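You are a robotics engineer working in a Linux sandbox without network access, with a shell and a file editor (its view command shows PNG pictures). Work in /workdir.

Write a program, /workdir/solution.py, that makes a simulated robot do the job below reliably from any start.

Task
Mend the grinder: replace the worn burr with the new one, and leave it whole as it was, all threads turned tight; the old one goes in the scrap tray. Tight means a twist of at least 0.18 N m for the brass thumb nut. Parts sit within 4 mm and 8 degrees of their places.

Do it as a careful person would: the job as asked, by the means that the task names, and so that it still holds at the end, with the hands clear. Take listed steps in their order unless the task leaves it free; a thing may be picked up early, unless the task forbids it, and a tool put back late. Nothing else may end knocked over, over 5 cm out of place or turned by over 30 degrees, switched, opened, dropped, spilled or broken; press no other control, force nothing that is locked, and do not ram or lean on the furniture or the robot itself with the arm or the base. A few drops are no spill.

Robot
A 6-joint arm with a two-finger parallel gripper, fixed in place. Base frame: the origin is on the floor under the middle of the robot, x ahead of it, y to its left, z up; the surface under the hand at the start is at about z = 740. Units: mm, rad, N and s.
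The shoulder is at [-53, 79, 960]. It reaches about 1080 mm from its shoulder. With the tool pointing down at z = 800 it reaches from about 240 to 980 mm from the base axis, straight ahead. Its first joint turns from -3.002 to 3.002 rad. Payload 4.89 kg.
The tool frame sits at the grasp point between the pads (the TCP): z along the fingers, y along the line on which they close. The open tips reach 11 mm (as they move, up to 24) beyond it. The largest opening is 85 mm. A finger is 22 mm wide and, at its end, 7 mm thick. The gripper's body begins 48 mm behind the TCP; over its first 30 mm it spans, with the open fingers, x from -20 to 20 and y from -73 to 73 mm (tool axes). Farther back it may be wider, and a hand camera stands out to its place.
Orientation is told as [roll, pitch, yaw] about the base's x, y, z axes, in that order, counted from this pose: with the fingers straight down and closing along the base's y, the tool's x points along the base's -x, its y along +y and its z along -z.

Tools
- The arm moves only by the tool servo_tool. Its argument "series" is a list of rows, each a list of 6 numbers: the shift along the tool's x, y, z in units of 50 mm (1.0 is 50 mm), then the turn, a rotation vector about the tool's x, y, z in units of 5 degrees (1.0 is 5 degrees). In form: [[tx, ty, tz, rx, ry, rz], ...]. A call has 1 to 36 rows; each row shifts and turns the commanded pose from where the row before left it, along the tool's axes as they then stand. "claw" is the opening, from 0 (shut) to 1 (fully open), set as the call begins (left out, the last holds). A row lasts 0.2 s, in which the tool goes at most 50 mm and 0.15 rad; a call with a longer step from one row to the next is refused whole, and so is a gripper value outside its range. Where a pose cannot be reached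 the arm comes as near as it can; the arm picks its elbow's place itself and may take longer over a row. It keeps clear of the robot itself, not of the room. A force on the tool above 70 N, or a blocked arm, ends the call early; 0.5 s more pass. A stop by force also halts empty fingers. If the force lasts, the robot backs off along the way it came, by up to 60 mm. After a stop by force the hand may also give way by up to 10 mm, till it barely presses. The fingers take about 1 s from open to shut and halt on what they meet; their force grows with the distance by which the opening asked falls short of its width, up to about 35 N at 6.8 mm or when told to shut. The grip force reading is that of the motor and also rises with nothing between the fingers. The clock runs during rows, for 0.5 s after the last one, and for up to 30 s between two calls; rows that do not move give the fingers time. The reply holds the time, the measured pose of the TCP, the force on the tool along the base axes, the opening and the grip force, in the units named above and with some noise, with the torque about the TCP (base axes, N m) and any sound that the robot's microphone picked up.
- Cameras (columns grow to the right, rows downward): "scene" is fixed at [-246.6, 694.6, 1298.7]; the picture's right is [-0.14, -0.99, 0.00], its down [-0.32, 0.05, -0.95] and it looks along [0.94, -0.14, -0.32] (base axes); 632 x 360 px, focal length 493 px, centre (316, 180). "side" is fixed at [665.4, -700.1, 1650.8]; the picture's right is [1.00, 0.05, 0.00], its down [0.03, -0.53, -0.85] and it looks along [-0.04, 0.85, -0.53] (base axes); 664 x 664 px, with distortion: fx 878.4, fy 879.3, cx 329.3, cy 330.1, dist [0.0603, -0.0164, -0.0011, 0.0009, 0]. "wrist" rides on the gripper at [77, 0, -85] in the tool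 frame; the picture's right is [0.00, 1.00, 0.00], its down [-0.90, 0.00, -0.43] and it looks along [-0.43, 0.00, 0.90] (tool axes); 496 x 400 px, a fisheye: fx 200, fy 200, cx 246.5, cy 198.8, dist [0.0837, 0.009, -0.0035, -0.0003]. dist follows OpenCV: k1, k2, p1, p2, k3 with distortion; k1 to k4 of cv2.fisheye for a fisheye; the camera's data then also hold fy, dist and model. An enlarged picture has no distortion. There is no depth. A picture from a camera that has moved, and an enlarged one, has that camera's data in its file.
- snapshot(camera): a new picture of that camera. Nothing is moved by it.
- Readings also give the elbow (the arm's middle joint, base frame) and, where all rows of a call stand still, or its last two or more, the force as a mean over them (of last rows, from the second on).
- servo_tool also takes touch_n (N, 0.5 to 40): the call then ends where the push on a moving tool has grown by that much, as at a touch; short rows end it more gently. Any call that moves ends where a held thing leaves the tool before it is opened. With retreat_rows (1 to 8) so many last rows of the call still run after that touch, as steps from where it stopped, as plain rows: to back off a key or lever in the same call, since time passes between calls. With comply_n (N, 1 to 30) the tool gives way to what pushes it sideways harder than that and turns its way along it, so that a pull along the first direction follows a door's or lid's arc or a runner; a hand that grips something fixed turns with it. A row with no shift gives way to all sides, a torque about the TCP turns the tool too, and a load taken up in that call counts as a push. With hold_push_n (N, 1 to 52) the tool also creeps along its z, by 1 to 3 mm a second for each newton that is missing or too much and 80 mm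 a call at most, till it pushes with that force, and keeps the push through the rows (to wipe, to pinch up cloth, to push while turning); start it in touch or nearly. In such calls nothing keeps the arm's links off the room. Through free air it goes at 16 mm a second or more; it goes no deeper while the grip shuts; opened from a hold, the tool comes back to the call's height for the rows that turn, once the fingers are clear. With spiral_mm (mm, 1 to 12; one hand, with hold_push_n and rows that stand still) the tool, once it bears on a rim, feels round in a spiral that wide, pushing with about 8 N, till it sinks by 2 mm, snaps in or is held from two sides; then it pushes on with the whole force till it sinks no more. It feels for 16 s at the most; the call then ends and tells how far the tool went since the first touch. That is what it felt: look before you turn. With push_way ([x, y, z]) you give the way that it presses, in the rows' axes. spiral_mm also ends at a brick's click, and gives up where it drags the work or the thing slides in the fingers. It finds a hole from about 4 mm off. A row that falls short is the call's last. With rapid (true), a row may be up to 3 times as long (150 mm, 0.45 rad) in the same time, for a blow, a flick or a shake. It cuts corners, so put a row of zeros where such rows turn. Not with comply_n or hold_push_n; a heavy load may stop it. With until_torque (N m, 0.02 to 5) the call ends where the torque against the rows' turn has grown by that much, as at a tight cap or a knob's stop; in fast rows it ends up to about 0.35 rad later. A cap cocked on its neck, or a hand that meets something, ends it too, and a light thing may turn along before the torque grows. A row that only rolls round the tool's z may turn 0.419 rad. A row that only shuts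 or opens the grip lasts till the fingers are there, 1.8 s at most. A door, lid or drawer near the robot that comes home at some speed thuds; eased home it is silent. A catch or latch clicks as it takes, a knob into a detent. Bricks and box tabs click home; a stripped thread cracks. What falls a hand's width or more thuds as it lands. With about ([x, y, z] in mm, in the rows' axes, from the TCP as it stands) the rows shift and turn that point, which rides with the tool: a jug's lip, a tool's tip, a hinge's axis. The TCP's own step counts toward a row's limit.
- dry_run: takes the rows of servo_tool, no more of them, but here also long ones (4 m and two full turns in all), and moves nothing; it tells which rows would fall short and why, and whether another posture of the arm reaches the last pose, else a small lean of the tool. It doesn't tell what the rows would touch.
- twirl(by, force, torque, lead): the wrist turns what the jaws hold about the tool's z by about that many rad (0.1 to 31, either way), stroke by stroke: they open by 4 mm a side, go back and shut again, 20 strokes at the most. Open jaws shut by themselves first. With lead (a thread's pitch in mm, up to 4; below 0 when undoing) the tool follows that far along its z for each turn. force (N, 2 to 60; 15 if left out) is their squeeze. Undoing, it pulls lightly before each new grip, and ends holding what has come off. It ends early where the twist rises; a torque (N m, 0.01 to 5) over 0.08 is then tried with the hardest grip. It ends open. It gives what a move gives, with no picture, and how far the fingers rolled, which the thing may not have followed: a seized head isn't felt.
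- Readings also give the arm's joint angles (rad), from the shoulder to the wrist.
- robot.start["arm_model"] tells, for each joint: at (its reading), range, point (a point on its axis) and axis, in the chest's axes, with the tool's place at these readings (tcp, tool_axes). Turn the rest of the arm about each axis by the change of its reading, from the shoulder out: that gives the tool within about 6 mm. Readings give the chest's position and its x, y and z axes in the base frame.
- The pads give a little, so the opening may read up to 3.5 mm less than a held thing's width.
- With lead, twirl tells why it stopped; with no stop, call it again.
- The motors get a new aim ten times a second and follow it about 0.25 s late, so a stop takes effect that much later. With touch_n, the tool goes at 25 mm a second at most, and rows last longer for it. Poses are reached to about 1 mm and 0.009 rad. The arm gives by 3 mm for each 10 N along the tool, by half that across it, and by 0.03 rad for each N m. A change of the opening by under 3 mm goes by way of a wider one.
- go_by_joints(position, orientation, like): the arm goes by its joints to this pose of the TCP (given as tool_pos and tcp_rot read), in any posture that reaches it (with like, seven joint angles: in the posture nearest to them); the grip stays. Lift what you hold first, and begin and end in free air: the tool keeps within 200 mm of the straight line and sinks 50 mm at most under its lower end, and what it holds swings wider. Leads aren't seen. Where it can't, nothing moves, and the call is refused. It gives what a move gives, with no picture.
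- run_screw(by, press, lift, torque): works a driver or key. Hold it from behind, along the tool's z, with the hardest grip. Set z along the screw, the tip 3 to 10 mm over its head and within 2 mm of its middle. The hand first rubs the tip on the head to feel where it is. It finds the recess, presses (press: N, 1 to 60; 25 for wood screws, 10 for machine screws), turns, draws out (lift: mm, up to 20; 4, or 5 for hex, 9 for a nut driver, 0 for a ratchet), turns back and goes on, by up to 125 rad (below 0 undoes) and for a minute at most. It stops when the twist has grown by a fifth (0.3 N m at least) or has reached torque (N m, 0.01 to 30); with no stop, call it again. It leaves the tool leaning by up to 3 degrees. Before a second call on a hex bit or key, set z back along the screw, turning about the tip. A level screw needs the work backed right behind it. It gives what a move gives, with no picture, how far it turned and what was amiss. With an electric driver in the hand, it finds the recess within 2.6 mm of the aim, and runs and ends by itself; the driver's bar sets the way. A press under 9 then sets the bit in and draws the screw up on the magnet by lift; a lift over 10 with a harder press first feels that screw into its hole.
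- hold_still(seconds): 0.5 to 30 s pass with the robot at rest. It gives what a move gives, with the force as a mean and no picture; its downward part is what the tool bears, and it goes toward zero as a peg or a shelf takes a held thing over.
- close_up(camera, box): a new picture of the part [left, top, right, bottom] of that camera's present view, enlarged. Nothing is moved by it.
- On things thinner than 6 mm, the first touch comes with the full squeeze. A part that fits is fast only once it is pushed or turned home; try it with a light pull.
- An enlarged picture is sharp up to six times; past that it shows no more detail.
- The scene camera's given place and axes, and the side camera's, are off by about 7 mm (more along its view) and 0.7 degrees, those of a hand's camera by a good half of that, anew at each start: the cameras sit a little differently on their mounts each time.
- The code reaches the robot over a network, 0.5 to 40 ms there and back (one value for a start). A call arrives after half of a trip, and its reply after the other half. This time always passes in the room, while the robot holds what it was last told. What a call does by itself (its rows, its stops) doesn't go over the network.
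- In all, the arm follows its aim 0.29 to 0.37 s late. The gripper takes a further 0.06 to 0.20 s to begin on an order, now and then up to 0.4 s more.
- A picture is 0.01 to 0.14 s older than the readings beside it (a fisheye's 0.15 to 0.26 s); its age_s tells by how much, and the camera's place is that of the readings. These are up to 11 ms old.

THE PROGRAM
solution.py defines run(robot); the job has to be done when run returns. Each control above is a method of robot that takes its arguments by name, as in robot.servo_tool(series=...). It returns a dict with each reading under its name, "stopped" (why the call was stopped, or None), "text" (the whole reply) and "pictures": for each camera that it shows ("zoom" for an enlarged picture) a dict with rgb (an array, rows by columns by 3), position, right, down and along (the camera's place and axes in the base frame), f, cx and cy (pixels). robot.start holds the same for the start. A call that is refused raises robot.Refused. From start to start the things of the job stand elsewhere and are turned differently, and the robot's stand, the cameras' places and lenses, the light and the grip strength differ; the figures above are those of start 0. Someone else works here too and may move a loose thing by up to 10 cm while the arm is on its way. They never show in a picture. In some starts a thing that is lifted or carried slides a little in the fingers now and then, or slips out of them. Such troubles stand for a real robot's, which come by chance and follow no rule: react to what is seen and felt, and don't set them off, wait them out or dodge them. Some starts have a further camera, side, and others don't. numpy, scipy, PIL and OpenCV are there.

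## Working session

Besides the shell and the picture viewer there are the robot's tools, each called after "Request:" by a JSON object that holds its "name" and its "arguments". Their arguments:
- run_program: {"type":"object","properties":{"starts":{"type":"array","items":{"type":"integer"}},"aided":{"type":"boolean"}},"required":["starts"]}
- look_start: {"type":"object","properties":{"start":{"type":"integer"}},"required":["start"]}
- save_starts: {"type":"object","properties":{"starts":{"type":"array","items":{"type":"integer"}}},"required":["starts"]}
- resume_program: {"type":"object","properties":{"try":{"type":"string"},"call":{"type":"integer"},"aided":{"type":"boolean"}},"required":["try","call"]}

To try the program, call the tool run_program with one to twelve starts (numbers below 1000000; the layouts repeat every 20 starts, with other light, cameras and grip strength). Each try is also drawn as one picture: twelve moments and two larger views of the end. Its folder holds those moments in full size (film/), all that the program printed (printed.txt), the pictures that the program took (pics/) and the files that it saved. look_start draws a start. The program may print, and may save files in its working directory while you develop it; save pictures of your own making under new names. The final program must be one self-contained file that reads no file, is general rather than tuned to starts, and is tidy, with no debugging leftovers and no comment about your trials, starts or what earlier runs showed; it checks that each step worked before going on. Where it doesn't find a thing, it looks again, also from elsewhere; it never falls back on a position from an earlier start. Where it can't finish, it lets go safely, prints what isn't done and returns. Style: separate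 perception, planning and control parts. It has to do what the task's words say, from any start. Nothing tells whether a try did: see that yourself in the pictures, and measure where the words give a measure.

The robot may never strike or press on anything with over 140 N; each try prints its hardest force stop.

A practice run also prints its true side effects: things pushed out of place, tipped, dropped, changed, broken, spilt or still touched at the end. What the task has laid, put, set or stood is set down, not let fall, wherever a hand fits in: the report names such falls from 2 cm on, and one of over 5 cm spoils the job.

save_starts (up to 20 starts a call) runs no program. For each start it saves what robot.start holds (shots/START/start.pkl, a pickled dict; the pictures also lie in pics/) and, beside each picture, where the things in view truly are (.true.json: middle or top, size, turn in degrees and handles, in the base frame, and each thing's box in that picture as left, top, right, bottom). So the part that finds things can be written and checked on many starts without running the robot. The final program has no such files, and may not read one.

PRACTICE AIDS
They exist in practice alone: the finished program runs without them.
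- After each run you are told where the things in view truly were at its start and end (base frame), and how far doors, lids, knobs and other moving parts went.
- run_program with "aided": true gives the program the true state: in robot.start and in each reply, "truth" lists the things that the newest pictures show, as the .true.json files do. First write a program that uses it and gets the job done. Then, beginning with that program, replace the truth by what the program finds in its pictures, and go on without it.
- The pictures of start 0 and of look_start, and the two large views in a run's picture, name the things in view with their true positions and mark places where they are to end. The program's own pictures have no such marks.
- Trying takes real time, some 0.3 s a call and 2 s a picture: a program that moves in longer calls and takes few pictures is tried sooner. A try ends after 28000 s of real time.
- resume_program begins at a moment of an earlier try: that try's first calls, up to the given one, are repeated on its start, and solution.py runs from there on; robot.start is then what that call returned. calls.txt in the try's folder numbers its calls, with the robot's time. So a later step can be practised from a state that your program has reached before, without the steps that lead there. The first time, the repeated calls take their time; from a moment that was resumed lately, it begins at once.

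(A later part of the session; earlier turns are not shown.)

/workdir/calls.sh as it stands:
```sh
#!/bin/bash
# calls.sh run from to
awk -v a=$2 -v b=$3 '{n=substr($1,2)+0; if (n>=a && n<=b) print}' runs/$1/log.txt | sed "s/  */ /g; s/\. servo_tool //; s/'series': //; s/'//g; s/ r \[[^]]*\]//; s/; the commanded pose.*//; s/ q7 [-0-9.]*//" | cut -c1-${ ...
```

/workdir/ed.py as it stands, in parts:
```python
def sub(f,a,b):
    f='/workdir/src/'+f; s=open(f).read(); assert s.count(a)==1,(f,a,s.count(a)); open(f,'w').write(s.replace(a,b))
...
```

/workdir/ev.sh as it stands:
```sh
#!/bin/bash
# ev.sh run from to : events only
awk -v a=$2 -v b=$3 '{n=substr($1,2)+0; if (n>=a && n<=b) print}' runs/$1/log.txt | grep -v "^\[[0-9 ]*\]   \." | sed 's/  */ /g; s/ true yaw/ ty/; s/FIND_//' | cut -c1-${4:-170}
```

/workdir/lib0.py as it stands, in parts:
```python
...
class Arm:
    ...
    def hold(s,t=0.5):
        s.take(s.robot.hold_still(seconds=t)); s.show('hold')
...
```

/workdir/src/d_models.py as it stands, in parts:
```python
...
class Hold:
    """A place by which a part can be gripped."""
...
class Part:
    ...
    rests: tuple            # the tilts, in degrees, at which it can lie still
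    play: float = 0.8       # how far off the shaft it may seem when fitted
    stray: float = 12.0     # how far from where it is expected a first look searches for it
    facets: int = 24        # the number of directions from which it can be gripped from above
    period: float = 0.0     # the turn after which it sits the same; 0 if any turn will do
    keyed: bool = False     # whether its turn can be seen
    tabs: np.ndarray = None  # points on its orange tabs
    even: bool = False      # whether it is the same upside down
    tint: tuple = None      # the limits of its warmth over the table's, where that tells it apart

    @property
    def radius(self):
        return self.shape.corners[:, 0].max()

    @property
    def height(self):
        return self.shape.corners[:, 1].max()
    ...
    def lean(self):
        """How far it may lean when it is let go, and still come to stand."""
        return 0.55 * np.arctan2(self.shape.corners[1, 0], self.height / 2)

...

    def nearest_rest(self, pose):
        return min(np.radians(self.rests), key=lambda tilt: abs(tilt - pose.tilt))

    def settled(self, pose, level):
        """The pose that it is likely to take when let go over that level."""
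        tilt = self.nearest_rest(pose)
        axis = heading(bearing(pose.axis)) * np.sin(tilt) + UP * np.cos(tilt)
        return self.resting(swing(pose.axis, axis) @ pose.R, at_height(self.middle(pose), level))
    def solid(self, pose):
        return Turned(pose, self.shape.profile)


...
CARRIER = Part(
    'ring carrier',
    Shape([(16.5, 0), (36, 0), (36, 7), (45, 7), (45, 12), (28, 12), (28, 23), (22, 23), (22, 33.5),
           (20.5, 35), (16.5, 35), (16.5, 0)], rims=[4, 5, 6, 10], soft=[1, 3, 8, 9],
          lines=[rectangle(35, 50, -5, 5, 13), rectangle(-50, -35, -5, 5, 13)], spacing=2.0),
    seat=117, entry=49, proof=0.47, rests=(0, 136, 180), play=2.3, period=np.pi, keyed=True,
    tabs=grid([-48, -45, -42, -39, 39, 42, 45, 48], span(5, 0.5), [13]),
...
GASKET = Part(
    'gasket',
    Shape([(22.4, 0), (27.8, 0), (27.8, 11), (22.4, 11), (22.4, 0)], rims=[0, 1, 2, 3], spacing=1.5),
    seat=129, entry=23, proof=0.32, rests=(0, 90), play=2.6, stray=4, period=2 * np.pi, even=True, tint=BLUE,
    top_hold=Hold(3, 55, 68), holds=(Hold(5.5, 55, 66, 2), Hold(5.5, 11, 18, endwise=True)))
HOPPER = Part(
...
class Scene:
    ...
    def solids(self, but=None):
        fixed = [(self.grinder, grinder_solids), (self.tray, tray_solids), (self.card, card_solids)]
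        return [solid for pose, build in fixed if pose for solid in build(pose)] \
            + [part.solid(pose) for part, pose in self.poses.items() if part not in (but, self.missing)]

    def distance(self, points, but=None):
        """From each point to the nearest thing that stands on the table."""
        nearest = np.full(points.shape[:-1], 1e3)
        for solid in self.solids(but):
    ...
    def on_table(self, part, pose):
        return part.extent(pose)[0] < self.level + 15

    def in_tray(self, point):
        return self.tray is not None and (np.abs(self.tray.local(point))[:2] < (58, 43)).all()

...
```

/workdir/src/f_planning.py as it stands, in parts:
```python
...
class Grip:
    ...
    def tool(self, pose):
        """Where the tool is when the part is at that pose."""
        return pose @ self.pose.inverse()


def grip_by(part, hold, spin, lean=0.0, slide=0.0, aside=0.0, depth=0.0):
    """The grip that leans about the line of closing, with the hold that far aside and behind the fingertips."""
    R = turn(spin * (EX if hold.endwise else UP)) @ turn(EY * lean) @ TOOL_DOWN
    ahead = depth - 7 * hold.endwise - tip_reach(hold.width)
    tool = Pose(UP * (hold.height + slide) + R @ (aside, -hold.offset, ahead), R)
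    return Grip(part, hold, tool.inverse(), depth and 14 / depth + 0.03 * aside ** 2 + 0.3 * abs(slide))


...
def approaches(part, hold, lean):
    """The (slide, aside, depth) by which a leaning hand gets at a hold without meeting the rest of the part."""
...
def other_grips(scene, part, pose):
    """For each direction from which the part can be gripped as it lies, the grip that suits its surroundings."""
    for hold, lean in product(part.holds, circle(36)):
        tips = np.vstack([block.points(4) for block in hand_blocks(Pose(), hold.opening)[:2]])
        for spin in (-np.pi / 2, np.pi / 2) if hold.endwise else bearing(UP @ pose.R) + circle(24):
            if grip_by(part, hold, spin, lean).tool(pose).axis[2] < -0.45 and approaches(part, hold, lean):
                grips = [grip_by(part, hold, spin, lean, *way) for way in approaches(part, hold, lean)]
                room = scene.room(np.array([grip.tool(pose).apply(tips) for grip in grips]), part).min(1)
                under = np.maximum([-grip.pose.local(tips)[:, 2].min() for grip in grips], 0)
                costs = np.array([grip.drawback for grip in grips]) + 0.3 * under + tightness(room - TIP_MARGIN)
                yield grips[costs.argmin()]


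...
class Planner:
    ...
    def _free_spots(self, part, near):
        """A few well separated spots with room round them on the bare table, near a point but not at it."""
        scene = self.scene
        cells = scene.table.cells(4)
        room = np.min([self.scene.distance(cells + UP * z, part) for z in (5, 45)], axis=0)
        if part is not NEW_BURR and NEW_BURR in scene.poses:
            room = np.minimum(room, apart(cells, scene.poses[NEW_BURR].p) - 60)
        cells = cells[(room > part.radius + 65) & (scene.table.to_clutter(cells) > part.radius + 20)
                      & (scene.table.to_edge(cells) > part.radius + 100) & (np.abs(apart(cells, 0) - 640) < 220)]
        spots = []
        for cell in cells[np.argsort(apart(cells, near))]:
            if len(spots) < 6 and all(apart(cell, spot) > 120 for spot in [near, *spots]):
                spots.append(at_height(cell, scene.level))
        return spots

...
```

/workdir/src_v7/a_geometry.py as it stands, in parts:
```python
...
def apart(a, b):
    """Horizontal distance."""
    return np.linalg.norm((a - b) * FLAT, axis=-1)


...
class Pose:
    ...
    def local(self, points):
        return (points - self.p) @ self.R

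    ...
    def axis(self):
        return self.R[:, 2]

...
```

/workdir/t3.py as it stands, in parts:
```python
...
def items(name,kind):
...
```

Request:
{"name": "run_program", "arguments": {"starts": [227,236,221,222,223,225], "aided": true}}

```text
start 227: the program ran to its end; ended at 956 s after 342 calls; force stops 0; side effects: none; picture: runs/035_start227/film.png
truly, at the start (base frame, mm): new burr middle [275.0, 518.0, 752.0], turned 108.0 degrees; ring carrier middle [619.0, 527.0, 874.0], turned -45.0 degrees; hopper gasket middle [619.0, 527.0, 874.0], turned -45.0 degrees; grinder hopper middle [619.0, 527.0, 922.0], turned -45.0 degrees; grinder lid middle [619.0, 527.0, 972.0], turned -45.0 degrees; scrap tray top [873.0, 357.0, 744.0], turned -45.0 degrees
truly, at the end (base frame, mm): new burr middle [275.0, 518.0, 752.0], turned 108.0 degrees; bean auger middle [619.0, 527.0, 885.0], turned -45.0 degrees; ring carrier middle [549.0, 460.0, 802.0], turned -47.0 degrees; hopper gasket middle [547.0, 458.0, 803.0], turned -47.0 degrees; grinder hopper middle [678.0, 326.0, 782.0], turned -76.0 degrees; grinder lid middle [479.0, 647.0, 754.0], turned -19.0 degrees; brass thumb nut middle [619.0, 527.0, 898.0], turned -45.0 degrees; worn burr middle [619.0, 527.0, 867.0], turned -45.0 degrees; scrap tray top [873.0, 357.0, 744.0], turned -45.0 degrees
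[86] Trying again: dropped by the harness.
[341] Stopped: the ring carrier is not to be seen. Not done: take off the ring carrier; take off the thumb nut; take off the auger; put the worn burr in the scrap tray; fit the new burr; fit the auger; fit the thumb nut; fit the ring carrier; fit the gasket; fit the hopper; fit the lid.

start 236: the program ran to its end; ended at 2040 s after 768 calls; force stops 0; side effects: none; picture: runs/035_start236/film.png
truly, at the start (base frame, mm): new burr middle [406.0, 308.0, 752.0], turned 119.0 degrees; ring carrier middle [689.0, 385.0, 874.0], turned -45.0 degrees; hopper gasket middle [689.0, 385.0, 874.0], turned -45.0 degrees; grinder hopper middle [689.0, 385.0, 922.0], turned -45.0 degrees; grinder lid middle [689.0, 385.0, 972.0], turned -45.0 degrees; scrap tray top [944.0, 216.0, 744.0], turned -45.0 degrees
truly, at the end (base frame, mm): new burr middle [690.0, 386.0, 867.0], turned 105.0 degrees; ring carrier middle [690.0, 386.0, 874.0], turned -45.0 degrees; hopper gasket middle [369.0, 406.0, 745.0], turned 67.0 degrees; grinder hopper middle [729.0, -75.0, 782.0], turned -25.0 degrees; grinder lid middle [639.0, 500.0, 754.0], turned -27.0 degrees; brass thumb nut middle [689.0, 385.0, 898.0], turned 162.0 degrees; worn burr middle [944.0, 216.0, 756.0], turned -62.0 degrees; scrap tray top [944.0, 216.0, 744.0], turned -45.0 degrees
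[66] Trying again: the part slipped out of the fingers.
[172] Trying again: dropped by the harness.
[352] Trying again: the part slipped out of the fingers.
[766] Stopped: 20 attempts have failed. Not done: fit the gasket; fit the hopper; fit the lid.

start 221: the program ran to its end; ended at 1395 s after 516 calls; force stops 0; side effects: none; picture: runs/035_start221/film.png
truly, at the start (base frame, mm): new burr middle [403.0, 489.0, 752.0], turned -35.0 degrees; ring carrier middle [583.0, 421.0, 874.0], turned -45.0 degrees; hopper gasket middle [583.0, 421.0, 874.0], turned -45.0 degrees; grinder hopper middle [583.0, 421.0, 922.0], turned -45.0 degrees; grinder lid middle [583.0, 421.0, 972.0], turned -45.0 degrees; scrap tray top [838.0, 251.0, 744.0], turned -45.0 degrees
truly, at the end (base frame, mm): new burr middle [403.0, 489.0, 752.0], turned -35.0 degrees; bean auger middle [583.0, 421.0, 885.0], turned -45.0 degrees; ring carrier middle [206.0, 389.0, 757.0], turned 150.0 degrees; hopper gasket middle [399.0, 348.0, 745.0], turned -80.0 degrees; grinder hopper middle [403.0, 249.0, 782.0], turned -73.0 degrees; grinder lid middle [643.0, 222.0, 754.0], turned -81.0 degrees; brass thumb nut middle [583.0, 421.0, 898.0], turned -45.0 degrees; worn burr middle [583.0, 421.0, 867.0], turned -45.0 degrees; scrap tray top [838.0, 251.0, 744.0], turned -45.0 degrees
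[49] Trying again: the part slipped out of the fingers.
[89] Trying again: dropped by the harness.
[515] Stopped: 20 attempts have failed. Not done: take off the ring carrier; take off the thumb nut; take off the auger; put the worn burr in the scrap tray; fit the new burr; fit the auger; fit the thumb nut; fit the ring carrier; fit the gasket; fit the hopper; fit the lid.

start 222: the program ran to its end; ended at 896 s after 347 calls; force stops 0; side effects: none; picture: runs/035_start222/film.png
truly, at the start (base frame, mm): new burr middle [770.0, 105.0, 752.0], turned 81.0 degrees; ring carrier middle [660.0, -15.0, 874.0], turned -90.0 degrees; hopper gasket middle [660.0, -15.0, 874.0], turned -90.0 degrees; grinder hopper middle [660.0, -15.0, 922.0], turned -90.0 degrees; grinder lid middle [660.0, -15.0, 972.0], turned -90.0 degrees; scrap tray top [720.0, -315.0, 744.0], turned -90.0 degrees
truly, at the end (base frame, mm): 
[88] Trying again: dropped by the harness.
[201] Trying again: the fingers met something short of the ring carrier.
[209] Trying again: the fingers met something short of the ring carrier.
[217] Trying again: the fingers met something short of the ring carrier.
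[225] Trying again: the part slipped out of the fingers.
[249] Trying again: the fingers met something short of the ring carrier.
[257] Trying again: the fingers met something short of the ring carrier.
[265] Trying again: the fingers met something short of the ring carrier.
[273] Trying again: the part slipped out of the fingers.
[297] Trying again: the fingers met something short of the ring carrier.
[305] Trying again: the fingers met something short of the ring carrier.
[313] Trying again: the fingers met something short of the ring carrier.
[321] Trying again: the part slipped out of the fingers.
[330] Trying again: the fingers met something short of the ring carrier.
[338] Trying again: the fingers met something short of the ring carrier.
[346] Trying again: the fingers met something short of the ring carrier.
[346] Stopped: 20 attempts have failed. Not done: take off the ring carrier; take off the thumb nut; take off the auger; put the worn burr in the scrap tray; fit the new burr; fit the auger; fit the thumb nut; fit the ring carrier; fit the gasket; fit the hopper; fit the lid.

start 223: the program ran to its end; ended at 931 s after 332 calls; force stops 0; side effects: none; picture: runs/035_start223/film.png
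truly, at the start (base frame, mm): new burr middle [594.0, 451.0, 752.0], turned 86.0 degrees; ring carrier middle [654.0, 350.0, 874.0], turned -45.0 degrees; hopper gasket middle [654.0, 350.0, 874.0], turned -45.0 degrees; grinder hopper middle [654.0, 350.0, 922.0], turned -45.0 degrees; grinder lid middle [654.0, 350.0, 972.0], turned -45.0 degrees; scrap tray top [909.0, 180.0, 744.0], turned -45.0 degrees
truly, at the end (base frame, mm): new burr middle [594.0, 451.0, 752.0], turned 86.0 degrees; bean auger middle [654.0, 350.0, 885.0], turned -45.0 degrees; ring carrier middle [589.0, 280.0, 801.0], turned -41.0 degrees; hopper gasket middle [586.0, 276.0, 802.0], turned -41.0 degrees; grinder hopper middle [693.0, 129.0, 782.0], turned -55.0 degrees; grinder lid middle [434.0, 370.0, 754.0], turned -16.0 degrees; brass thumb nut middle [654.0, 350.0, 898.0], turned -45.0 degrees; worn burr middle [654.0, 350.0, 867.0], turned -45.0 degrees; scrap tray top [909.0, 180.0, 744.0], turned -45.0 degrees
[89] Trying again: dropped by the harness.
[331] Stopped: the ring carrier is not to be seen. Not done: take off the ring carrier; take off the thumb nut; take off the auger; put the worn burr in the scrap tray; fit the new burr; fit the auger; fit the thumb nut; fit the ring carrier; fit the gasket; fit the hopper; fit the lid.

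start 225: the program ran to its end; ended at 1683 s after 651 calls; force stops 0; side effects: none; picture: runs/035_start225/film.png
truly, at the start (base frame, mm): new burr middle [-13.0, 498.0, 752.0], turned 72.0 degrees; ring carrier middle [165.0, 660.0, 874.0], turned 0.0 degrees; hopper gasket middle [165.0, 660.0, 874.0], turned 0.0 degrees; grinder hopper middle [165.0, 660.0, 922.0], turned 0.0 degrees; grinder lid middle [165.0, 660.0, 972.0], turned 0.0 degrees; scrap tray top [465.0, 720.0, 744.0], turned 0.0 degrees
truly, at the end (base frame, mm): new burr middle [165.0, 661.0, 867.0], turned 57.0 degrees; bean auger middle [165.0, 660.0, 885.0], turned -2.0 degrees; ring carrier middle [165.0, 660.0, 874.0], turned -1.0 degrees; hopper gasket middle [604.0, 380.0, 745.0], turned -84.0 degrees; grinder hopper middle [346.0, 559.0, 782.0], turned -1.0 degrees; grinder lid middle [-15.0, 680.0, 754.0], turned 23.0 degrees; brass thumb nut middle [165.0, 660.0, 898.0], turned -7.0 degrees; worn burr middle [466.0, 718.0, 756.0], turned -25.0 degrees; scrap tray top [465.0, 720.0, 744.0], turned 0.0 degrees
[89] Trying again: dropped by the harness.
[649] Stopped: 20 attempts have failed. Not done: fit the gasket; fit the hopper; fit the lid.
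```

```bash
cd /workdir; ./ev.sh 035_start227 85 170 190 | head -40; echo; ./ev.sh 035_start236 590 680 190 | head -40; echo;  ./ev.sh 035_start225 480 540 190 | head -30
```

```text
[85 180] DROP ring carrier foot 157 over table, in grinder frame [ -0.9 -87.2 157.49]
[86 182] PRINT Trying again: dropped by the harness.
[96 203] ANYHOW ring carrier v4 at [ 0. 0. 156.] reach 62 q 0.28 G[ -9. 7. 139.] [617.73 529.78 863.22] yaw -41.3 tilt 30.0 ERR [68.15 78.52 76.38] ty -47.0 tilt 73 (@96)
[98 216] STRANGE_SPOTS []
[106 234] ANYHOW ring carrier v4 at [ -0. -95. 32.] reach 62 q 0.00 GNone None 
[115 265] ANYHOW ring carrier v4 at [95. -0. 32.] reach 62 q 0.15 G[79. -6. 44.] [685.53 457.86 780.15] yaw -99.5 tilt 77.1 ERR [122.13 7. -17.94] ty -47.0 tilt 73 (@115)
[124 294] ANYHOW ring carrier v4 at [-95. 0. 32.] reach 62 q 0.19 G[-165. -16. 33.] [483.03 639.55 759.56] yaw 68.5 tilt 39.1 ERR [-59.45 170.66 -28.85] ty -47.0 tilt 73 (@124)
[133 324] ANYHOW ring carrier v4 at [ 0. 95. 32.] reach 62 q 0.15 G[16. 75. 63.] [669.77 558.25 805.21] yaw -148.4 tilt 96.9 ERR [134.13 109.34 1.1 ] ty -47.0 tilt 73 (@133)
[135 336] FIXTURE GRINDER_BODY q 0.48 [545.2 444.84 739.71] yaw 45.9 tilt 0.0
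[135 336] FIXTURE GRINDER_BODY q 0.81 [618.24 525.05 739.71] yaw 134.7 tilt 0.0
[135 336] FIXTURE GRINDER_BODY q 0.60 [618.21 525.2 739.71] yaw -135.5 tilt 0.0
[135 336] FIXTURE GRINDER_BODY q 0.85 [618.43 525.16 739.71] yaw -44.7 tilt 0.0
[141 347] FIXTURE TRAY q 0.90 [869.68 354.57 739.71] yaw -45.2 tilt 0.0
[141 347] FIXTURE CARD q 0.84 [556.18 825.18 739.71] yaw -52.0 tilt 0.0
[143 360] STRANGE_SPOTS [array([916., 792.])]
[147 370] STRANGE_SPOTS []
[149 374] STRANGE_SPOTS []
[151 379] STRANGE_SPOTS [array([1015., 692.])]
[155 390] STRANGE_SPOTS []
[157 396] STRANGE_SPOTS []
[159 402] STRANGE_SPOTS [array([1038., 653.])]
[163 412] ANYHOW ring carrier v2 at [210. 384. 32.] reach 32 q 0.21 G[214. 404. 39.] [1045.66 655.54 766.8 ] yaw 27.8 tilt 47.5 ERR [505.72 204.72 -23.37] ty -47.0 tilt 73 (@163)

[593 1706] IN_HAND gasket q 0.89 slid [-0.71 0.27 -0.57] tipped 0.0 spin 0.0 ERR [-0.92 -0.31 1.16] ty 65.0 tilt 180 (@593)
[594 1708] BRING gasket height 762.4
[601 1717] PART gasket v2 q 0.92 [369.41 245.82 741.71] yaw -90.0 tilt 0.5 ERR [-0.63 -0.2 1.21] ty 65.0 tilt 180 (@595)
[601 1717] PICKUP gasket top None
[601 1717] PICKUP gasket top ('[369.37 245.8 763.01] yaw -165.0 tilt 180.0', 55, 'choice', 0)
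[608 1735] IN_HAND gasket q 0.93 slid [-0.55 0.27 -1.62] tipped 0.0 spin 0.0 ERR [-0.67 -0.31 1.42] ty 80.0 tilt 179 (@608)
[610 1739] BRING gasket height 761.4
[617 1747] PART gasket v2 q 0.56 [348.97 365.85 740.2 ] yaw -58.1 tilt 0.0 ERR [-0.03 -0.15 0.7 ] ty 97.0 tilt 180 (@617)
[617 1747] PICKUP gasket top None
[617 1747] PICKUP gasket top ('[348.97 365.85 763.01] yaw -148.1 tilt 180.0', 55, 'choice', 0)
[624 1765] IN_HAND gasket q 0.92 slid [ 0.22 0.29 -1.08] tipped 0.0 spin 0.0 ERR [-0.5 0.32 1.97] ty 95.0 tilt 179 (@624)
[626 1770] BRING gasket height 761.9
[633 1778] PART gasket v2 q 0.92 [469.08 365.44 741.77] yaw -76.3 tilt 0.4 ERR [0.04 0.44 2.27] ty 79.0 tilt 180 (@633)
[633 1778] PICKUP gasket top None
[633 1778] PICKUP gasket top ('[469.04 365.44 763.01] yaw -151.3 tilt 180.0', 55, 'choice', 0)
[640 1796] IN_HAND gasket q 0.87 slid [ 0.62 0.27 -0.68] tipped 0.0 spin 0.0 ERR [-0.8 0. 1.37] ty 81.0 tilt 180 (@640)
[641 1798] BRING gasket height 762.3
[648 1807] PART gasket v2 q 0.55 [349.73 386.54 740.2 ] yaw -74.9 tilt 0.0 ERR [-0.27 0.54 0.7 ] ty 81.0 tilt 180 (@648)
[648 1807] PICKUP gasket top None
[648 1807] PICKUP gasket top ('[349.73 386.54 763.01] yaw -149.9 tilt 180.0', 55, 'choice', 0)
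[655 1825] IN_HAND gasket q 0.94 slid [ 0.37 0.25 -1.99] tipped 0.0 spin 0.0 ERR [-0.16 -0.16 1.68] ty 110.0 tilt 180 (@655)
[656 1828] BRING gasket height 761.0
[663 1836] PART gasket v2 q 0.54 [229.78 385.72 740.2 ] yaw -43.6 tilt 0.0 ERR [-0.22 -0.28 -0.3 ] ty 112.0 tilt 180 (@657)
[663 1836] PICKUP gasket top None
[663 1836] PICKUP gasket top ('[229.78 385.72 763.01] yaw -133.6 tilt 180.0', 55, 'choice', 0)
[670 1853] IN_HAND gasket q 0.92 slid [ 0.45 0.26 -1.19] tipped 0.0 spin 0.0 ERR [-0.82 -0.3 1.48] ty 96.0 tilt 180 (@670)
[671 1856] BRING gasket height 761.8
[678 1864] PART gasket v2 q 0.58 [349.66 406.13 740.2 ] yaw -59.8 tilt 0.0 ERR [-0.34 0.13 0.7 ] ty 96.0 tilt 180 (@678)
[678 1864] PICKUP gasket top None
[678 1864] PICKUP gasket top ('[349.66 406.13 763.01] yaw -134.8 tilt 180.0', 55, 'choice', 0)

[484 1350] PART gasket v2 q 0.60 [486.04 360.51 740.07] yaw -49.9 tilt 0.0 ERR [ 0.04 0.51 -0.43] ty -47.0 tilt 180 (@478)
[484 1350] PICKUP gasket top None
[484 1350] PICKUP gasket top ('[486.04 360.51 762.88] yaw -154.9 tilt 180.0', 55, 'choice', 0)
[491 1369] IN_HAND gasket q 0.93 slid [ 0.41 0.1 -1.45] tipped 0.0 spin 0.0 ERR [-0.32 -0.09 1.14] ty -42.0 tilt 180 (@491)
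[493 1373] BRING gasket height 761.4
[500 1382] PART gasket v2 q 0.70 [605.33 379.44 740.07] yaw -58.2 tilt 0.0 ERR [0.33 0.44 0.57] ty -55.0 tilt 180 (@500)
[500 1382] PICKUP gasket top None
[500 1382] PICKUP gasket top ('[605.33 379.44 762.88] yaw -163.2 tilt 180.0', 55, 'choice', 0)
[507 1400] IN_HAND gasket q 0.95 slid [ 0.02 0.11 -1.75] tipped 0.0 spin 0.0 ERR [-0.55 -0.18 1.14] ty -42.0 tilt 180 (@507)
[508 1403] BRING gasket height 761.1
[515 1412] PART gasket v2 q 0.66 [484.8 379.54 740.07] yaw -50.5 tilt 0.0 ERR [-0.2 -0.46 0.57] ty -48.0 tilt 180 (@515)
[515 1412] PICKUP gasket top None
[515 1412] PICKUP gasket top ('[484.8 379.54 762.88] yaw -155.5 tilt 180.0', 55, 'choice', 0)
[522 1430] IN_HAND gasket q 0.94 slid [ 0.03 0.1 -0.5 ] tipped 0.0 spin 0.0 ERR [-0.48 -0.13 0.68] ty -42.0 tilt 180 (@522)
[523 1432] BRING gasket height 762.4
[530 1441] PART gasket v2 q 0.73 [605.34 379.8 740.07] yaw -44.7 tilt 0.0 ERR [-0.66 -0.2 0.57] ty -42.0 tilt 180 (@530)
[530 1441] PICKUP gasket top None
[530 1441] PICKUP gasket top ('[605.34 379.8 762.88] yaw -149.7 tilt 180.0', 55, 'choice', 0)
[537 1459] IN_HAND gasket q 0.94 slid [ 0.62 0.11 -1.39] tipped 0.0 spin 0.0 ERR [-0.88 0.05 1.08] ty -43.0 tilt 180 (@537)
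[539 1463] BRING gasket height 761.5
```

```bash
cd /workdir; cat show.py; ./ev.sh 035_start221 88 260 190 | head -50; echo; ./ev.sh 035_start222 88 230 190 | head -50
```

```text
from pt import *
# show.py size run:n,n,n run:n ...
ims=[];L=[]
for a in sys.argv[2:]:
    run,ns=a.split(':'); D=pics(run)
    for n in ns.split(','):
        ks=[k for k in D if int(n.split('-')[0])<=k<=int(n.split('-')[-1])]
        for k in ks: ims.append(D[k]['pic']['rgb']); L.append('%s %d'%(run,k))
size=int(sys.argv[1]); sheet(ims,min(len(ims),1500//size),size=size,labels=L,gamma=0.8)
[88 202] DROP ring carrier foot 143 over table, in grinder frame [-55.26 -83.69 142.74]
[89 203] PRINT Trying again: dropped by the harness.
[99 225] ANYHOW ring carrier v4 at [ 0. 0. 156.] reach 62 q 0.31 G[ 3. 4. 147.] [590.37 420.48 870.1 ] yaw 3.4 tilt 8.2 ERR [189.25 73.78 130.43] ty -96.0 tilt 180 (@99)
[101 236] STRANGE_SPOTS [array([401., 354.])]
[109 254] ANYHOW ring carrier v4 at [ -80. -177. 32.] reach 32 q 0.72 G[ -77. -182. 17.] [398.91 348.46 774.7 ] yaw 83.9 tilt 179.6 ERR [-0.01 0.55 0.2 ] ty -96.0 tilt 180 (@109)
[109 254] PICKUP ring carrier top None
[109 254] PICKUP ring carrier any ('[398.19 344.49 785.64] yaw -99.9 tilt 160.3', 72, 'choice', 1)
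[116 286] IN_HAND ring carrier q 0.56 slid [-0.36 0.05 3.35] tipped 0.0 spin 0.6 ERR [ 1.05 0.61 -1.8 ] ty -145.0 tilt 140 (@116)
[117 288] BRING ring carrier height 788.5
[123 298] PART ring carrier v2 q 0.26 [262.96 376.56 779.95] yaw 35.9 tilt 136.0 ERR [-8.03 -4.54 10.36] ty -144.0 tilt 180 (@123)
[131 318] ANYHOW ring carrier v4 at [-196. -257. 32.] reach 32 q 0.68 G[-188. -239. 17.] [281.08 388.15 774.73] yaw -142.7 tilt 179.8 ERR [0.15 0.14 0.23] ty -144.0 tilt 180 (@131)
[131 318] PICKUP ring carrier top None
[131 318] PICKUP ring carrier any ('[279.36 386.84 784.02] yaw -142.3 tilt 170.2', 72, 'choice', 1)
[138 350] IN_HAND ring carrier q 0.58 slid [0.49 0.06 4.76] tipped 3.2 spin -2.2 ERR [ 1.45 2.2 -2.33] ty -122.0 tilt 141 (@138)
[139 353] BRING ring carrier height 789.4
[145 362] PART ring carrier v2 q 0.32 [202.98 477.04 781.49] yaw 60.6 tilt 129.4 ERR [-3.51 -5.22 13.37] ty -122.0 tilt 180 (@145)
[153 380] ANYHOW ring carrier v4 at [-309. -229. 32.] reach 32 q 0.69 G[-314. -214. 17.] [210.59 495.22 774.73] yaw -121.7 tilt 180.0 ERR [-0.42 0.22 0.23] ty -122.0 tilt 180 (@153)
[153 380] PICKUP ring carrier top None
[153 380] PICKUP ring carrier any ('[209.64 493.29 783.95] yaw -116.2 tilt 170.0', 72, 'choice', 1)
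[160 411] IN_HAND ring carrier q 0.68 slid [0.21 0.05 2.02] tipped 0.0 spin -0.5 ERR [ 0.7 -0.21 -0.42] ty -128.0 tilt 141 (@160)
[161 414] BRING ring carrier height 787.3
[167 422] PART ring carrier v2 q 0.30 [120.85 586.79 777.31] yaw 19.3 tilt 135.2 ERR [-4.26 -6.98 7.89] ty -130.0 tilt 180 (@167)
[175 440] ANYHOW ring carrier v4 at [-436. -217. 32.] reach 32 q 0.62 G[-447. -194. 17.] [132.26 604.46 774.66] yaw -130.0 tilt 179.9 ERR [0.22 0.48 0.16] ty -130.0 tilt 180 (@175)
[175 440] PICKUP ring carrier top None
[175 440] PICKUP ring carrier any ('[131.58 602.42 783.99] yaw -109.0 tilt 170.0', 72, 'choice', 1)
[182 472] IN_HAND ring carrier q 0.57 slid [0.35 0.03 4.62] tipped 3.0 spin -1.2 ERR [ 1.58 2.44 -2.5 ] ty -145.0 tilt 141 (@182)
[183 475] BRING ring carrier height 789.2
[189 484] PART ring carrier v2 q 0.34 [227.08 518.28 781.76] yaw 29.8 tilt 129.0 ERR [-3.86 -6.55 13.74] ty -138.0 tilt 180 (@189)
[197 502] ANYHOW ring carrier v4 at [-323. -187. 32.] reach 32 q 0.70 G[-325. -167. 17.] [236.57 536.7 774.82] yaw -137.2 tilt 179.9 ERR [-0.4 -0.32 0.32] ty -138.0 tilt 180 (@197)
[197 502] PICKUP ring carrier top None
[197 502] PICKUP ring carrier any ('[235.32 534.97 783.99] yaw -125.4 tilt 170.0', 72, 'choice', 1)
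[204 534] IN_HAND ring carrier q 0.58 slid [-0.69 0.07 4.5 ] tipped 2.7 spin -3.9 ERR [ 1.04 1.88 -1.68] ty -137.0 tilt 140 (@204)
[205 536] BRING ring carrier height 788.7
[211 545] PART ring carrier v2 q 0.27 [149.58 461.55 779.95] yaw 39.8 tilt 136.0 ERR [-3.07 -5.1 10.36] ty -136.0 tilt 180 (@211)
[219 563] ANYHOW ring carrier v4 at [-336. -286. 32.] reach 32 q 0.68 G[-339. -264. 17.] [157.17 477.99 774.75] yaw -136.0 tilt 179.9 ERR [0.17 0.02 0.25] ty -136.0 tilt 180 (@219)
[219 563] PICKUP ring carrier top None
[219 563] PICKUP ring carrier any ('[156.15 476.09 783.98] yaw -118.2 tilt 170.1', 72, 'choice', 1)
[226 596] IN_HAND ring carrier q 0.66 slid [0.64 0.06 1.94] tipped 0.0 spin -2.8 ERR [0.32 0.39 0.53] ty -143.0 tilt 141 (@226)
[227 598] BRING ring carrier height 787.5
[233 607] PART ring carrier v2 q 0.34 [224.28 577.84 781.66] yaw 26.7 tilt 130.7 ERR [-3.33 -6.03 13.25] ty -138.0 tilt 180 (@233)
[241 625] ANYHOW ring carrier v4 at [-366. -145. 32.] reach 32 q 0.66 G[-371. -128. 17.] [232.52 596.58 774.76] yaw -137.7 tilt 179.8 ERR [-0.43 0.53 0.26] ty -138.0 tilt 180 (@241)
[241 625] PICKUP ring carrier top None
[241 625] PICKUP ring carrier any ('[231.38 594.77 784.03] yaw -121.4 tilt 169.9', 72, 'choice', 1)
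[248 658] IN_HAND ring carrier q 0.69 slid [0.81 0.05 2.06] tipped 0.0 spin -1.4 ERR [-0.32 -0.09 -0.53] ty -142.0 tilt 141 (@248)
[249 660] BRING ring carrier height 787.7
[255 669] PART ring carrier v2 q 0.25 [121.58 543.62 779.95] yaw 35.4 tilt 136.0 ERR [-5.83 -4.12 10.36] ty -138.0 tilt 180 (@255)

[88 182] PRINT Trying again: dropped by the harness.
[98 203] ANYHOW ring carrier v4 at [ 0. 0. 156.] reach 62 q 0.36 G[ -0. 1. 126.] [661.09 -9.66 881.87] yaw -94.6 tilt 162.5 ERR [-180.27 62.1 102.18] ty -144.0 tilt 162 (@98)
[100 216] STRANGE_SPOTS [array([824., -82.])]
[108 234] ANYHOW ring carrier v4 at [ 68. 163. 32.] reach 32 q 0.80 G[ 63. 180. 23.] [846.3 -77.73 779.35] yaw 35.6 tilt 161.1 ERR [-0.25 0.42 -0.21] ty -144.0 tilt 162 (@108)
[108 234] PICKUP ring carrier top None
[108 234] PICKUP ring carrier any ('[851.17 -77.48 789.37] yaw -152.1 tilt 159.0', 72, 'choice', 1)
[116 269] IN_HAND ring carrier q 0.69 slid [0.45 0.13 2.08] tipped 0.0 spin 0.7 ERR [-100.5 362.17 18.78] ty -144.0 tilt 162 (@112)
[117 271] BRING ring carrier height 788.4
[123 279] PART ring carrier v2 q 0.29 [741.37 289.64 777.01] yaw -160.6 tilt 139.3 ERR [-110.03 365.53 0.73] ty -144.0 tilt 162 (@112)
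[131 298] ANYHOW ring carrier v4 at [-300. 82. 32.] reach 32 q 0.65 G[-304. 65. 17.] [722.73 289.55 773.97] yaw -177.0 tilt 179.4 ERR [-117.35 365.4 -6.53] ty -144.0 tilt 162 (@112)
[131 298] PICKUP ring carrier top None
[131 298] PICKUP ring carrier any ('[724.82 290.26 783.72] yaw -162.7 tilt 170.4', 72, 'choice', 1)
[138 331] IN_HAND ring carrier q 0.65 slid [-0.44 0.14 2.68] tipped 0.0 spin -1.6 ERR [-161.1 481.49 17.12] ty -144.0 tilt 162 (@112)
[139 333] BRING ring carrier height 787.6
[145 342] PART ring carrier v2 q 0.23 [680.42 406.92 779.53] yaw -146.1 tilt 136.0 ERR [-170.05 476.75 3.94] ty -144.0 tilt 162 (@112)
[153 360] ANYHOW ring carrier v4 at [-419. 24. 32.] reach 32 q 0.66 G[-411. 9. 17.] [665.98 396.34 774.3 ] yaw -165.3 tilt 179.8 ERR [-174.04 472.3 -6.2 ] ty -144.0 tilt 162 (@112)
[153 360] PICKUP ring carrier top None
[153 360] PICKUP ring carrier any ('[663.95 395.72 783.59] yaw -162.5 tilt 169.9', 72, 'choice', 1)
[160 392] IN_HAND ring carrier q 0.61 slid [0.81 0.19 5.27] tipped 3.7 spin -0.9 ERR [-117.59 359.48 15.15] ty -144.0 tilt 162 (@112)
[161 394] BRING ring carrier height 789.8
[167 404] PART ring carrier v2 q 0.31 [722.93 287.35 779.53] yaw 126.9 tilt 136.0 ERR [-106.57 357.22 3.94] ty -144.0 tilt 162 (@112)
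[175 422] ANYHOW ring carrier v4 at [-299. 63. 32.] reach 32 q 0.65 G[-292. 79. 17.] [737.39 277.73 774.43] yaw -36.6 tilt 179.9 ERR [-102.63 353.75 -6.07] ty -144.0 tilt 162 (@112)
[175 422] PICKUP ring carrier top None
[175 422] PICKUP ring carrier any ('[735.26 277.56 783.57] yaw -175.8 tilt 169.9', 72, 'choice', 1)
[182 455] IN_HAND ring carrier q 0.61 slid [0.32 0.08 2.38] tipped 0.0 spin -4.4 ERR [-157.86 460.9 17.25] ty -144.0 tilt 162 (@112)
[183 457] BRING ring carrier height 787.3
[189 467] PART ring carrier v2 q 0.26 [686.31 378.31 775.9 ] yaw 79.4 tilt 137.3 ERR [-143.57 448.12 0.03] ty -144.0 tilt 162 (@112)
[197 485] ANYHOW ring carrier v4 at [-399. 23. 32.] reach 32 q 0.67 G[-379. 44. 17.] [701.62 364.55 774.18] yaw 104.2 tilt 179.8 ERR [-138.39 440.63 -6.32] ty -144.0 tilt 162 (@112)
[197 485] PICKUP ring carrier top None
[197 485] PICKUP ring carrier any ('[699.7 363.58 783.62] yaw -154.0 tilt 170.1', 72, 'choice', 1)
[201 510] PRINT Trying again: the fingers met something short of the ring carrier.
[205 514] PART ring carrier v2 q 0.58 [701.64 364.75 774.73] yaw 103.5 tilt 179.8 ERR [-138.37 440.83 -5.77] ty -144.0 tilt 162 (@112)
[205 514] PICKUP ring carrier top None
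[205 514] PICKUP ring carrier any ('[699.71 363.81 783.62] yaw -154.8 tilt 170.1', 72, 'choice', 1)
[209 528] PRINT Trying again: the fingers met something short of the ring carrier.
[213 532] PART ring carrier v2 q 0.59 [701.59 364.66 774.73] yaw 103.7 tilt 179.8 ERR [-138.43 440.74 -5.77] ty -144.0 tilt 162 (@112)
[213 532] PICKUP ring carrier top None
[213 532] PICKUP ring carrier any ('[699.64 363.74 783.62] yaw -155.7 tilt 170.1', 72, 'choice', 1)
[217 547] PRINT Trying again: the fingers met something short of the ring carrier.
[221 551] PART ring carrier v2 q 0.56 [701.54 364.7 774.73] yaw 103.5 tilt 179.8 ERR [-138.47 440.77 -5.77] ty -144.0 tilt 162 (@112)
[221 551] PICKUP ring carrier top None
[221 551] PICKUP ring carrier any ('[699.57 363.82 783.62] yaw -157.1 tilt 170.1', 72, 'choice', 1)
[225 566] PRINT Trying again: the part slipped out of the fingers.
```

```bash
cd /workdir; ./calls.sh 035_start225 484 492 170; python3 show.py 375 035_start227:100-106 035_start221:102-109; grep -h "DROP\|slipped" runs/035_start22[23]/log.txt | cut -c1-150 | head -4
```

```text
[484 1350] . close_up {camera: wrist, box: [223, 122, 345, 243]} 
[484 1350] FIND_PART gasket v2 q 0.60 [486.04 360.51 740.07] yaw -49.9 tilt 0.0 ERR [ 0.04 0.51 -0.43] true yaw -47.0 tilt 180 (@478)
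[484 1350] PICKUP gasket top None
[484 1350] PICKUP gasket top ([486.04 360.51 762.88] yaw -154.9 tilt 180.0, 55, choice, 0)
[485 1355] {7, claw: 0.8} p [485.9, 360.7, 783.6] e [-0.14 0.19 -0.04] F [-0.33, -0.31, -0.31] T [-0.01, -0.02, 0.02] w 68.4 0.0 cpu 2.1
[486 1357] {7} p [486.2, 360.6, 775.6] e [ 0.16 0.09 -0.04] F [0.05, 0.11, 0.05] T [0.0, 0.0, -0.01] w 68.4 0.1 
[487 1359] {9, touch_n: 6} p [485.8, 361.0, 762.2] e [-0.26 0.48 -0.68] F [0.09, 0.19, -0.15] T [0.01, 0.04, 0.03] w 68.4 0.1 
[488 1361] {1, claw: 0.0} p [485.8, 361.0, 762.3] e [-0.26 0.48 -0.58] F [-0.02, -0.15, 0.07] T [-0.03, 0.03, 0.01] w 55.7 36.0 
[489 1363] {7, touch_n: 8} p [485.7, 361.2, 770.4] e [-0.36 0.68 -0.48] F [-0.05, 0.05, -0.08] T [0.02, -0.01, 0.02] w 55.7 36.0 
[490 1369] {23} p [604.1, 380.0, 779.0] e [-0.8 0.03 0.12] F [0.1, 0.06, -0.02] T [0.02, 0.01, 0.03] w 55.7 36.0 
[491 1369] . close_up {camera: wrist, box: [171, 167, 315, 311]} 
[491 1369] FIND_IN_HAND gasket q 0.93 slid [ 0.41 0.1 -1.45] tipped 0.0 spin 0.0 ERR [-0.32 -0.09 1.14] true yaw -42.0 tilt 180 (@491)
[492 1371] {7} p [605.5, 380.0, 777.4] e [ 0.18 0.01 -0.03] F [-0.17, 0.06, -0.1] T [-0.01, 0.01, -0.02] w 55.7 35.5 
[87 181] DROP ring carrier foot 145 over table, in grinder frame [ 61.07  76.57 144.75]
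[225 566] PRINT Trying again: the part slipped out of the fingers.
[273 702] PRINT Trying again: the part slipped out of the fingers.
[321 834] PRINT Trying again: the part slipped out of the fingers.
```

View /tmp/m.png

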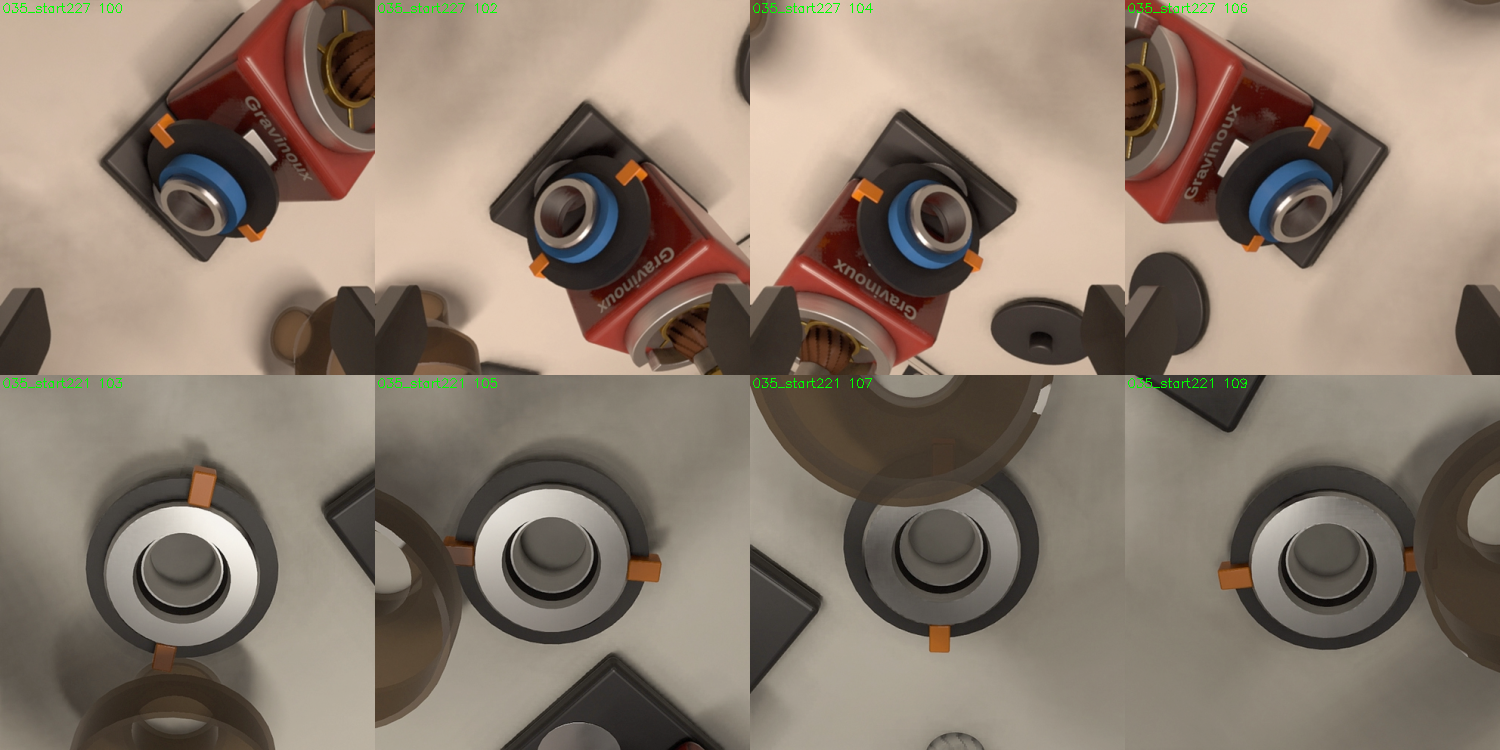

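```bash
cd /workdir; python3 - <<'E'
from ed import *
sub('d_models.py',"""    tint: tuple = None      # the limits""","""    steadiness: float = 0.55  # scales how far it may lean when it is let go
    tint: tuple = None      # the limits""")
sub('d_models.py',"return 0.55 * np.arctan2(","return self.steadiness * np.arctan2(")
sub('d_models.py',"rests=(0, 136, 180), play=2.3, period=np.pi, keyed=True,","rests=(0, 136, 180), play=2.3, period=np.pi, keyed=True, steadiness=1.19,")
sub('d_models.py',"""    def nearest_rest(self, pose):
        return min(np.radians(self.rests), key=lambda tilt: abs(tilt - pose.tilt))
""","""    def nearest_rest(self, pose):
        return 0.0 if pose.tilt < self.lean else min(np.radians(self.rests), key=lambda tilt: abs(tilt - pose.tilt))

    def tabs_hinder(self, hold, spin):
        \"\"\"Whether its tabs are in the way of fingers that close on the hold from that direction.\"\"\"
        return self.tabs is not None and hold.height < self.tabs[:, 2].max() and abs(np.cos(spin)) < 0.55
""")
sub('d_models.py',"""        fixed = [(self.grinder, grinder_solids), (self.tray, tray_solids), (self.card, card_solids)]
        return [solid for pose, build in fixed if pose for solid in build(pose)] \\
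            + [part.solid(pose) for part, pose in self.poses.items() if part not in (but, self.missing)]
""","""        fixed = [(self.grinder, grinder_solids), (self.tray, tray_solids), (self.card, card_solids)]
        omitted = [but, self.missing]
        if but is GASKET and CARRIER in self.poses and not self.on_table(CARRIER, self.poses[CARRIER]):
            omitted.append(CARRIER)  # whose solid takes in the gasket's seat
        return [solid for pose, build in fixed if pose for solid in build(pose)] \\
            + [part.solid(pose) for part, pose in self.poses.items() if part not in omitted]
""")
sub('d_models.py',"""    def in_tray(self, point):""","""    def past_spout(self, points):
        \"\"\"Whether the way from the shaft to these points leads over the spout, on which a part might catch.\"\"\"
        x, y, _ = self.grinder.local(points).T
        return np.abs(x) < -0.6 * y

    def in_tray(self, point):""")
sub('f_planning.py',"""            if grip_by(part, hold, spin, lean).tool(pose).axis[2] < -0.45 and approaches(part, hold, lean):
""","""            from_above = grip_by(part, hold, spin, lean).tool(pose).axis[2] < -0.45
            if from_above and not part.tabs_hinder(hold, spin) and approaches(part, hold, lean):
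""")
sub('f_planning.py',"np.argsort(apart(cells, near))]:","np.argsort(apart(cells, near) + 150 * scene.past_spout(cells))]:")
sub('d_models.py',"top_hold=Hold(3, 55, 68), holds=(Hold(5.5, 55, 66, 2),","top_hold=Hold(3, 55.6, 68), holds=(Hold(5.5, 55.6, 66, 2),")
E
./build.sh; cat pt.py | head -60; cat t27.py
```

```text
2004 solution.py
import pickle,sys,time,glob
for f in sorted(glob.glob('/workdir/src/[a-y]_*.py')): exec(compile(open(f).read(),f,'exec'))
from dv import *
np.set_printoptions(precision=2,suppress=True,linewidth=200)
def draw(view,shape,pose,col=(0,255,0),im=None):
    im=view.rgb.copy() if im is None else im
    p,t=shape.edges(pose,view)
    for u in view.project(pose.apply(p)):
        if np.abs(u).max()<5000: cv2.circle(im,tuple(np.rint(u*16).astype(int)),16,col,-1,cv2.LINE_AA,4)
    return im
def tr(d,n): return [t for t in d['truth'] if t['name']==n][0]
a_=np.radians(25.5); NOM=Pose((76.8,0,-84.4),np.array([[0,1,0],[-np.cos(a_),0,-np.sin(a_)],[-np.sin(a_),0,np.cos(a_)]]).T)
def mk(d,mount=NOM):
    T=Pose(d['p'],d['R']); return View(d['pic'],T,mount,hand_blocks(T,d['w']))
PARTS={p.name:p for p in [*STACK,WORN_BURR]}
def pics(run):
    D=load(run); out={}
    for d in D:
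        d['pic']['rgb']=cv2.imdecode(np.frombuffer(d['pic']['rgb'],np.uint8),1); out[d['n']]=d
    return out
def vw(d): return mk(d,Pose(*d['mount']))
def sc(d):
    s=d['scene']; S=Scene(); S.level=s['level']
    for k in('grinder','tray','card'): setattr(S,k,s[k] and Pose(*s[k]))
    S.poses={PARTS[k]:Pose(*v) for k,v in s['poses'].items()}
    S.table=type('T',(),dict(warmth=s['warmth'],to_edge=staticmethod(lambda p:np.full(p.shape[:-1],100))))
    return S
from pt import *
import re,os
def marks(shape,pose,views):
    out=[]
    for view in views:
        points,tangents=shape.edges(pose,view)
        uv,normals=view.normals(pose.apply(points),tangents@pose.R.T)
        offset,weight=view.nearest_edges(uv,normals,2.5)
        slack=max(1.2,0.35*view.scale(pose.p)); s=view.shows(uv)
        out.append(((weight*(np.abs(offset)<slack))[s],normals[s]))
    return out
def balanced(M,power):
    tot=n=0
    for m,N in M:
        if not len(m): continue
        w=1/((N@N.T)**power).sum(1); tot+=(w*m).sum()/w.sum()*len(m); n+=len(m)
    return tot/max(n,30)
def binned(M):
    tot=n=0
    for m,N in M:
        if not len(m): continue
        W=(N@heading(circle(8)[:4])[:,:2].T)**8
        tot+=((m@W)/(W.sum(0)+1)).mean()*len(m); n+=len(m)
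    return tot/max(n,30)
def views_of(D,n,k):
    ks=[x for x in sorted(D) if x<=n][-k:]
    return [View(D[x]['pic'],Pose(D[x]['p'],D[x]['R']),Pose(*D[x]['mount']),hand_blocks(Pose(D[x]['p'],D[x]['R']),D[x]['w'])+sc(D[x]).screens()) for x in ks]
def cases(pats):
  for run in sorted(os.listdir('runs')):
    if not any(re.match(p,run) for p in pats): continue
    D=pics(run)
    for l in open('runs/%s/log.txt'%run):
        m=re.match(r'\[(\d+) \d+\] FIND_(PART|ANYHOW) (.*?) v(\d) (?:at \[(.*?)\] reach (\d+) )?q (\S+)(.*)',l)
        if not m: continue
        n=int(m[1]); part=PARTS[m[3]]; V=views_of(D,n,int(m[4])); S=sc(D[n])
        e=re.search(r'ERR \[(.*?)\]',m[8]); err=np.linalg.norm([float(x) for x in e[1].split()]) if e else 999
        yield run,n,m[2],part,V,S,m[5] and S.grinder.apply([float(x) for x in m[5].split()]),m[6] and float(m[6]),float(m[7]),err
if __name__=='__main__':
  out=[]
  for run,n,kind,part,V,S,mid,reach,q0,err in cases(sys.argv[2:]):
    if kind=='PART': q,pose=find_part(part,S.poses[part],V,S)
    else:
        S.missing=part; z=S.grinder.local(mid)[2]
        rz=reach if reach<15 else (z-108 if z>100 else z)
        q,pose=find_anyhow(part,V,S,mid,np.array([reach,reach,rz]))
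    if pose is None: continue
    M=marks(part.shape,pose,V)
    out.append((run,n,kind,part.name,reach,err,np.degrees(pose.tilt),q0,q,balanced(M,8),binned(M),(pose.p,pose.R),[len(m) for m,_ in M]))
  pickle.dump(out,open(sys.argv[1],'wb'))
```

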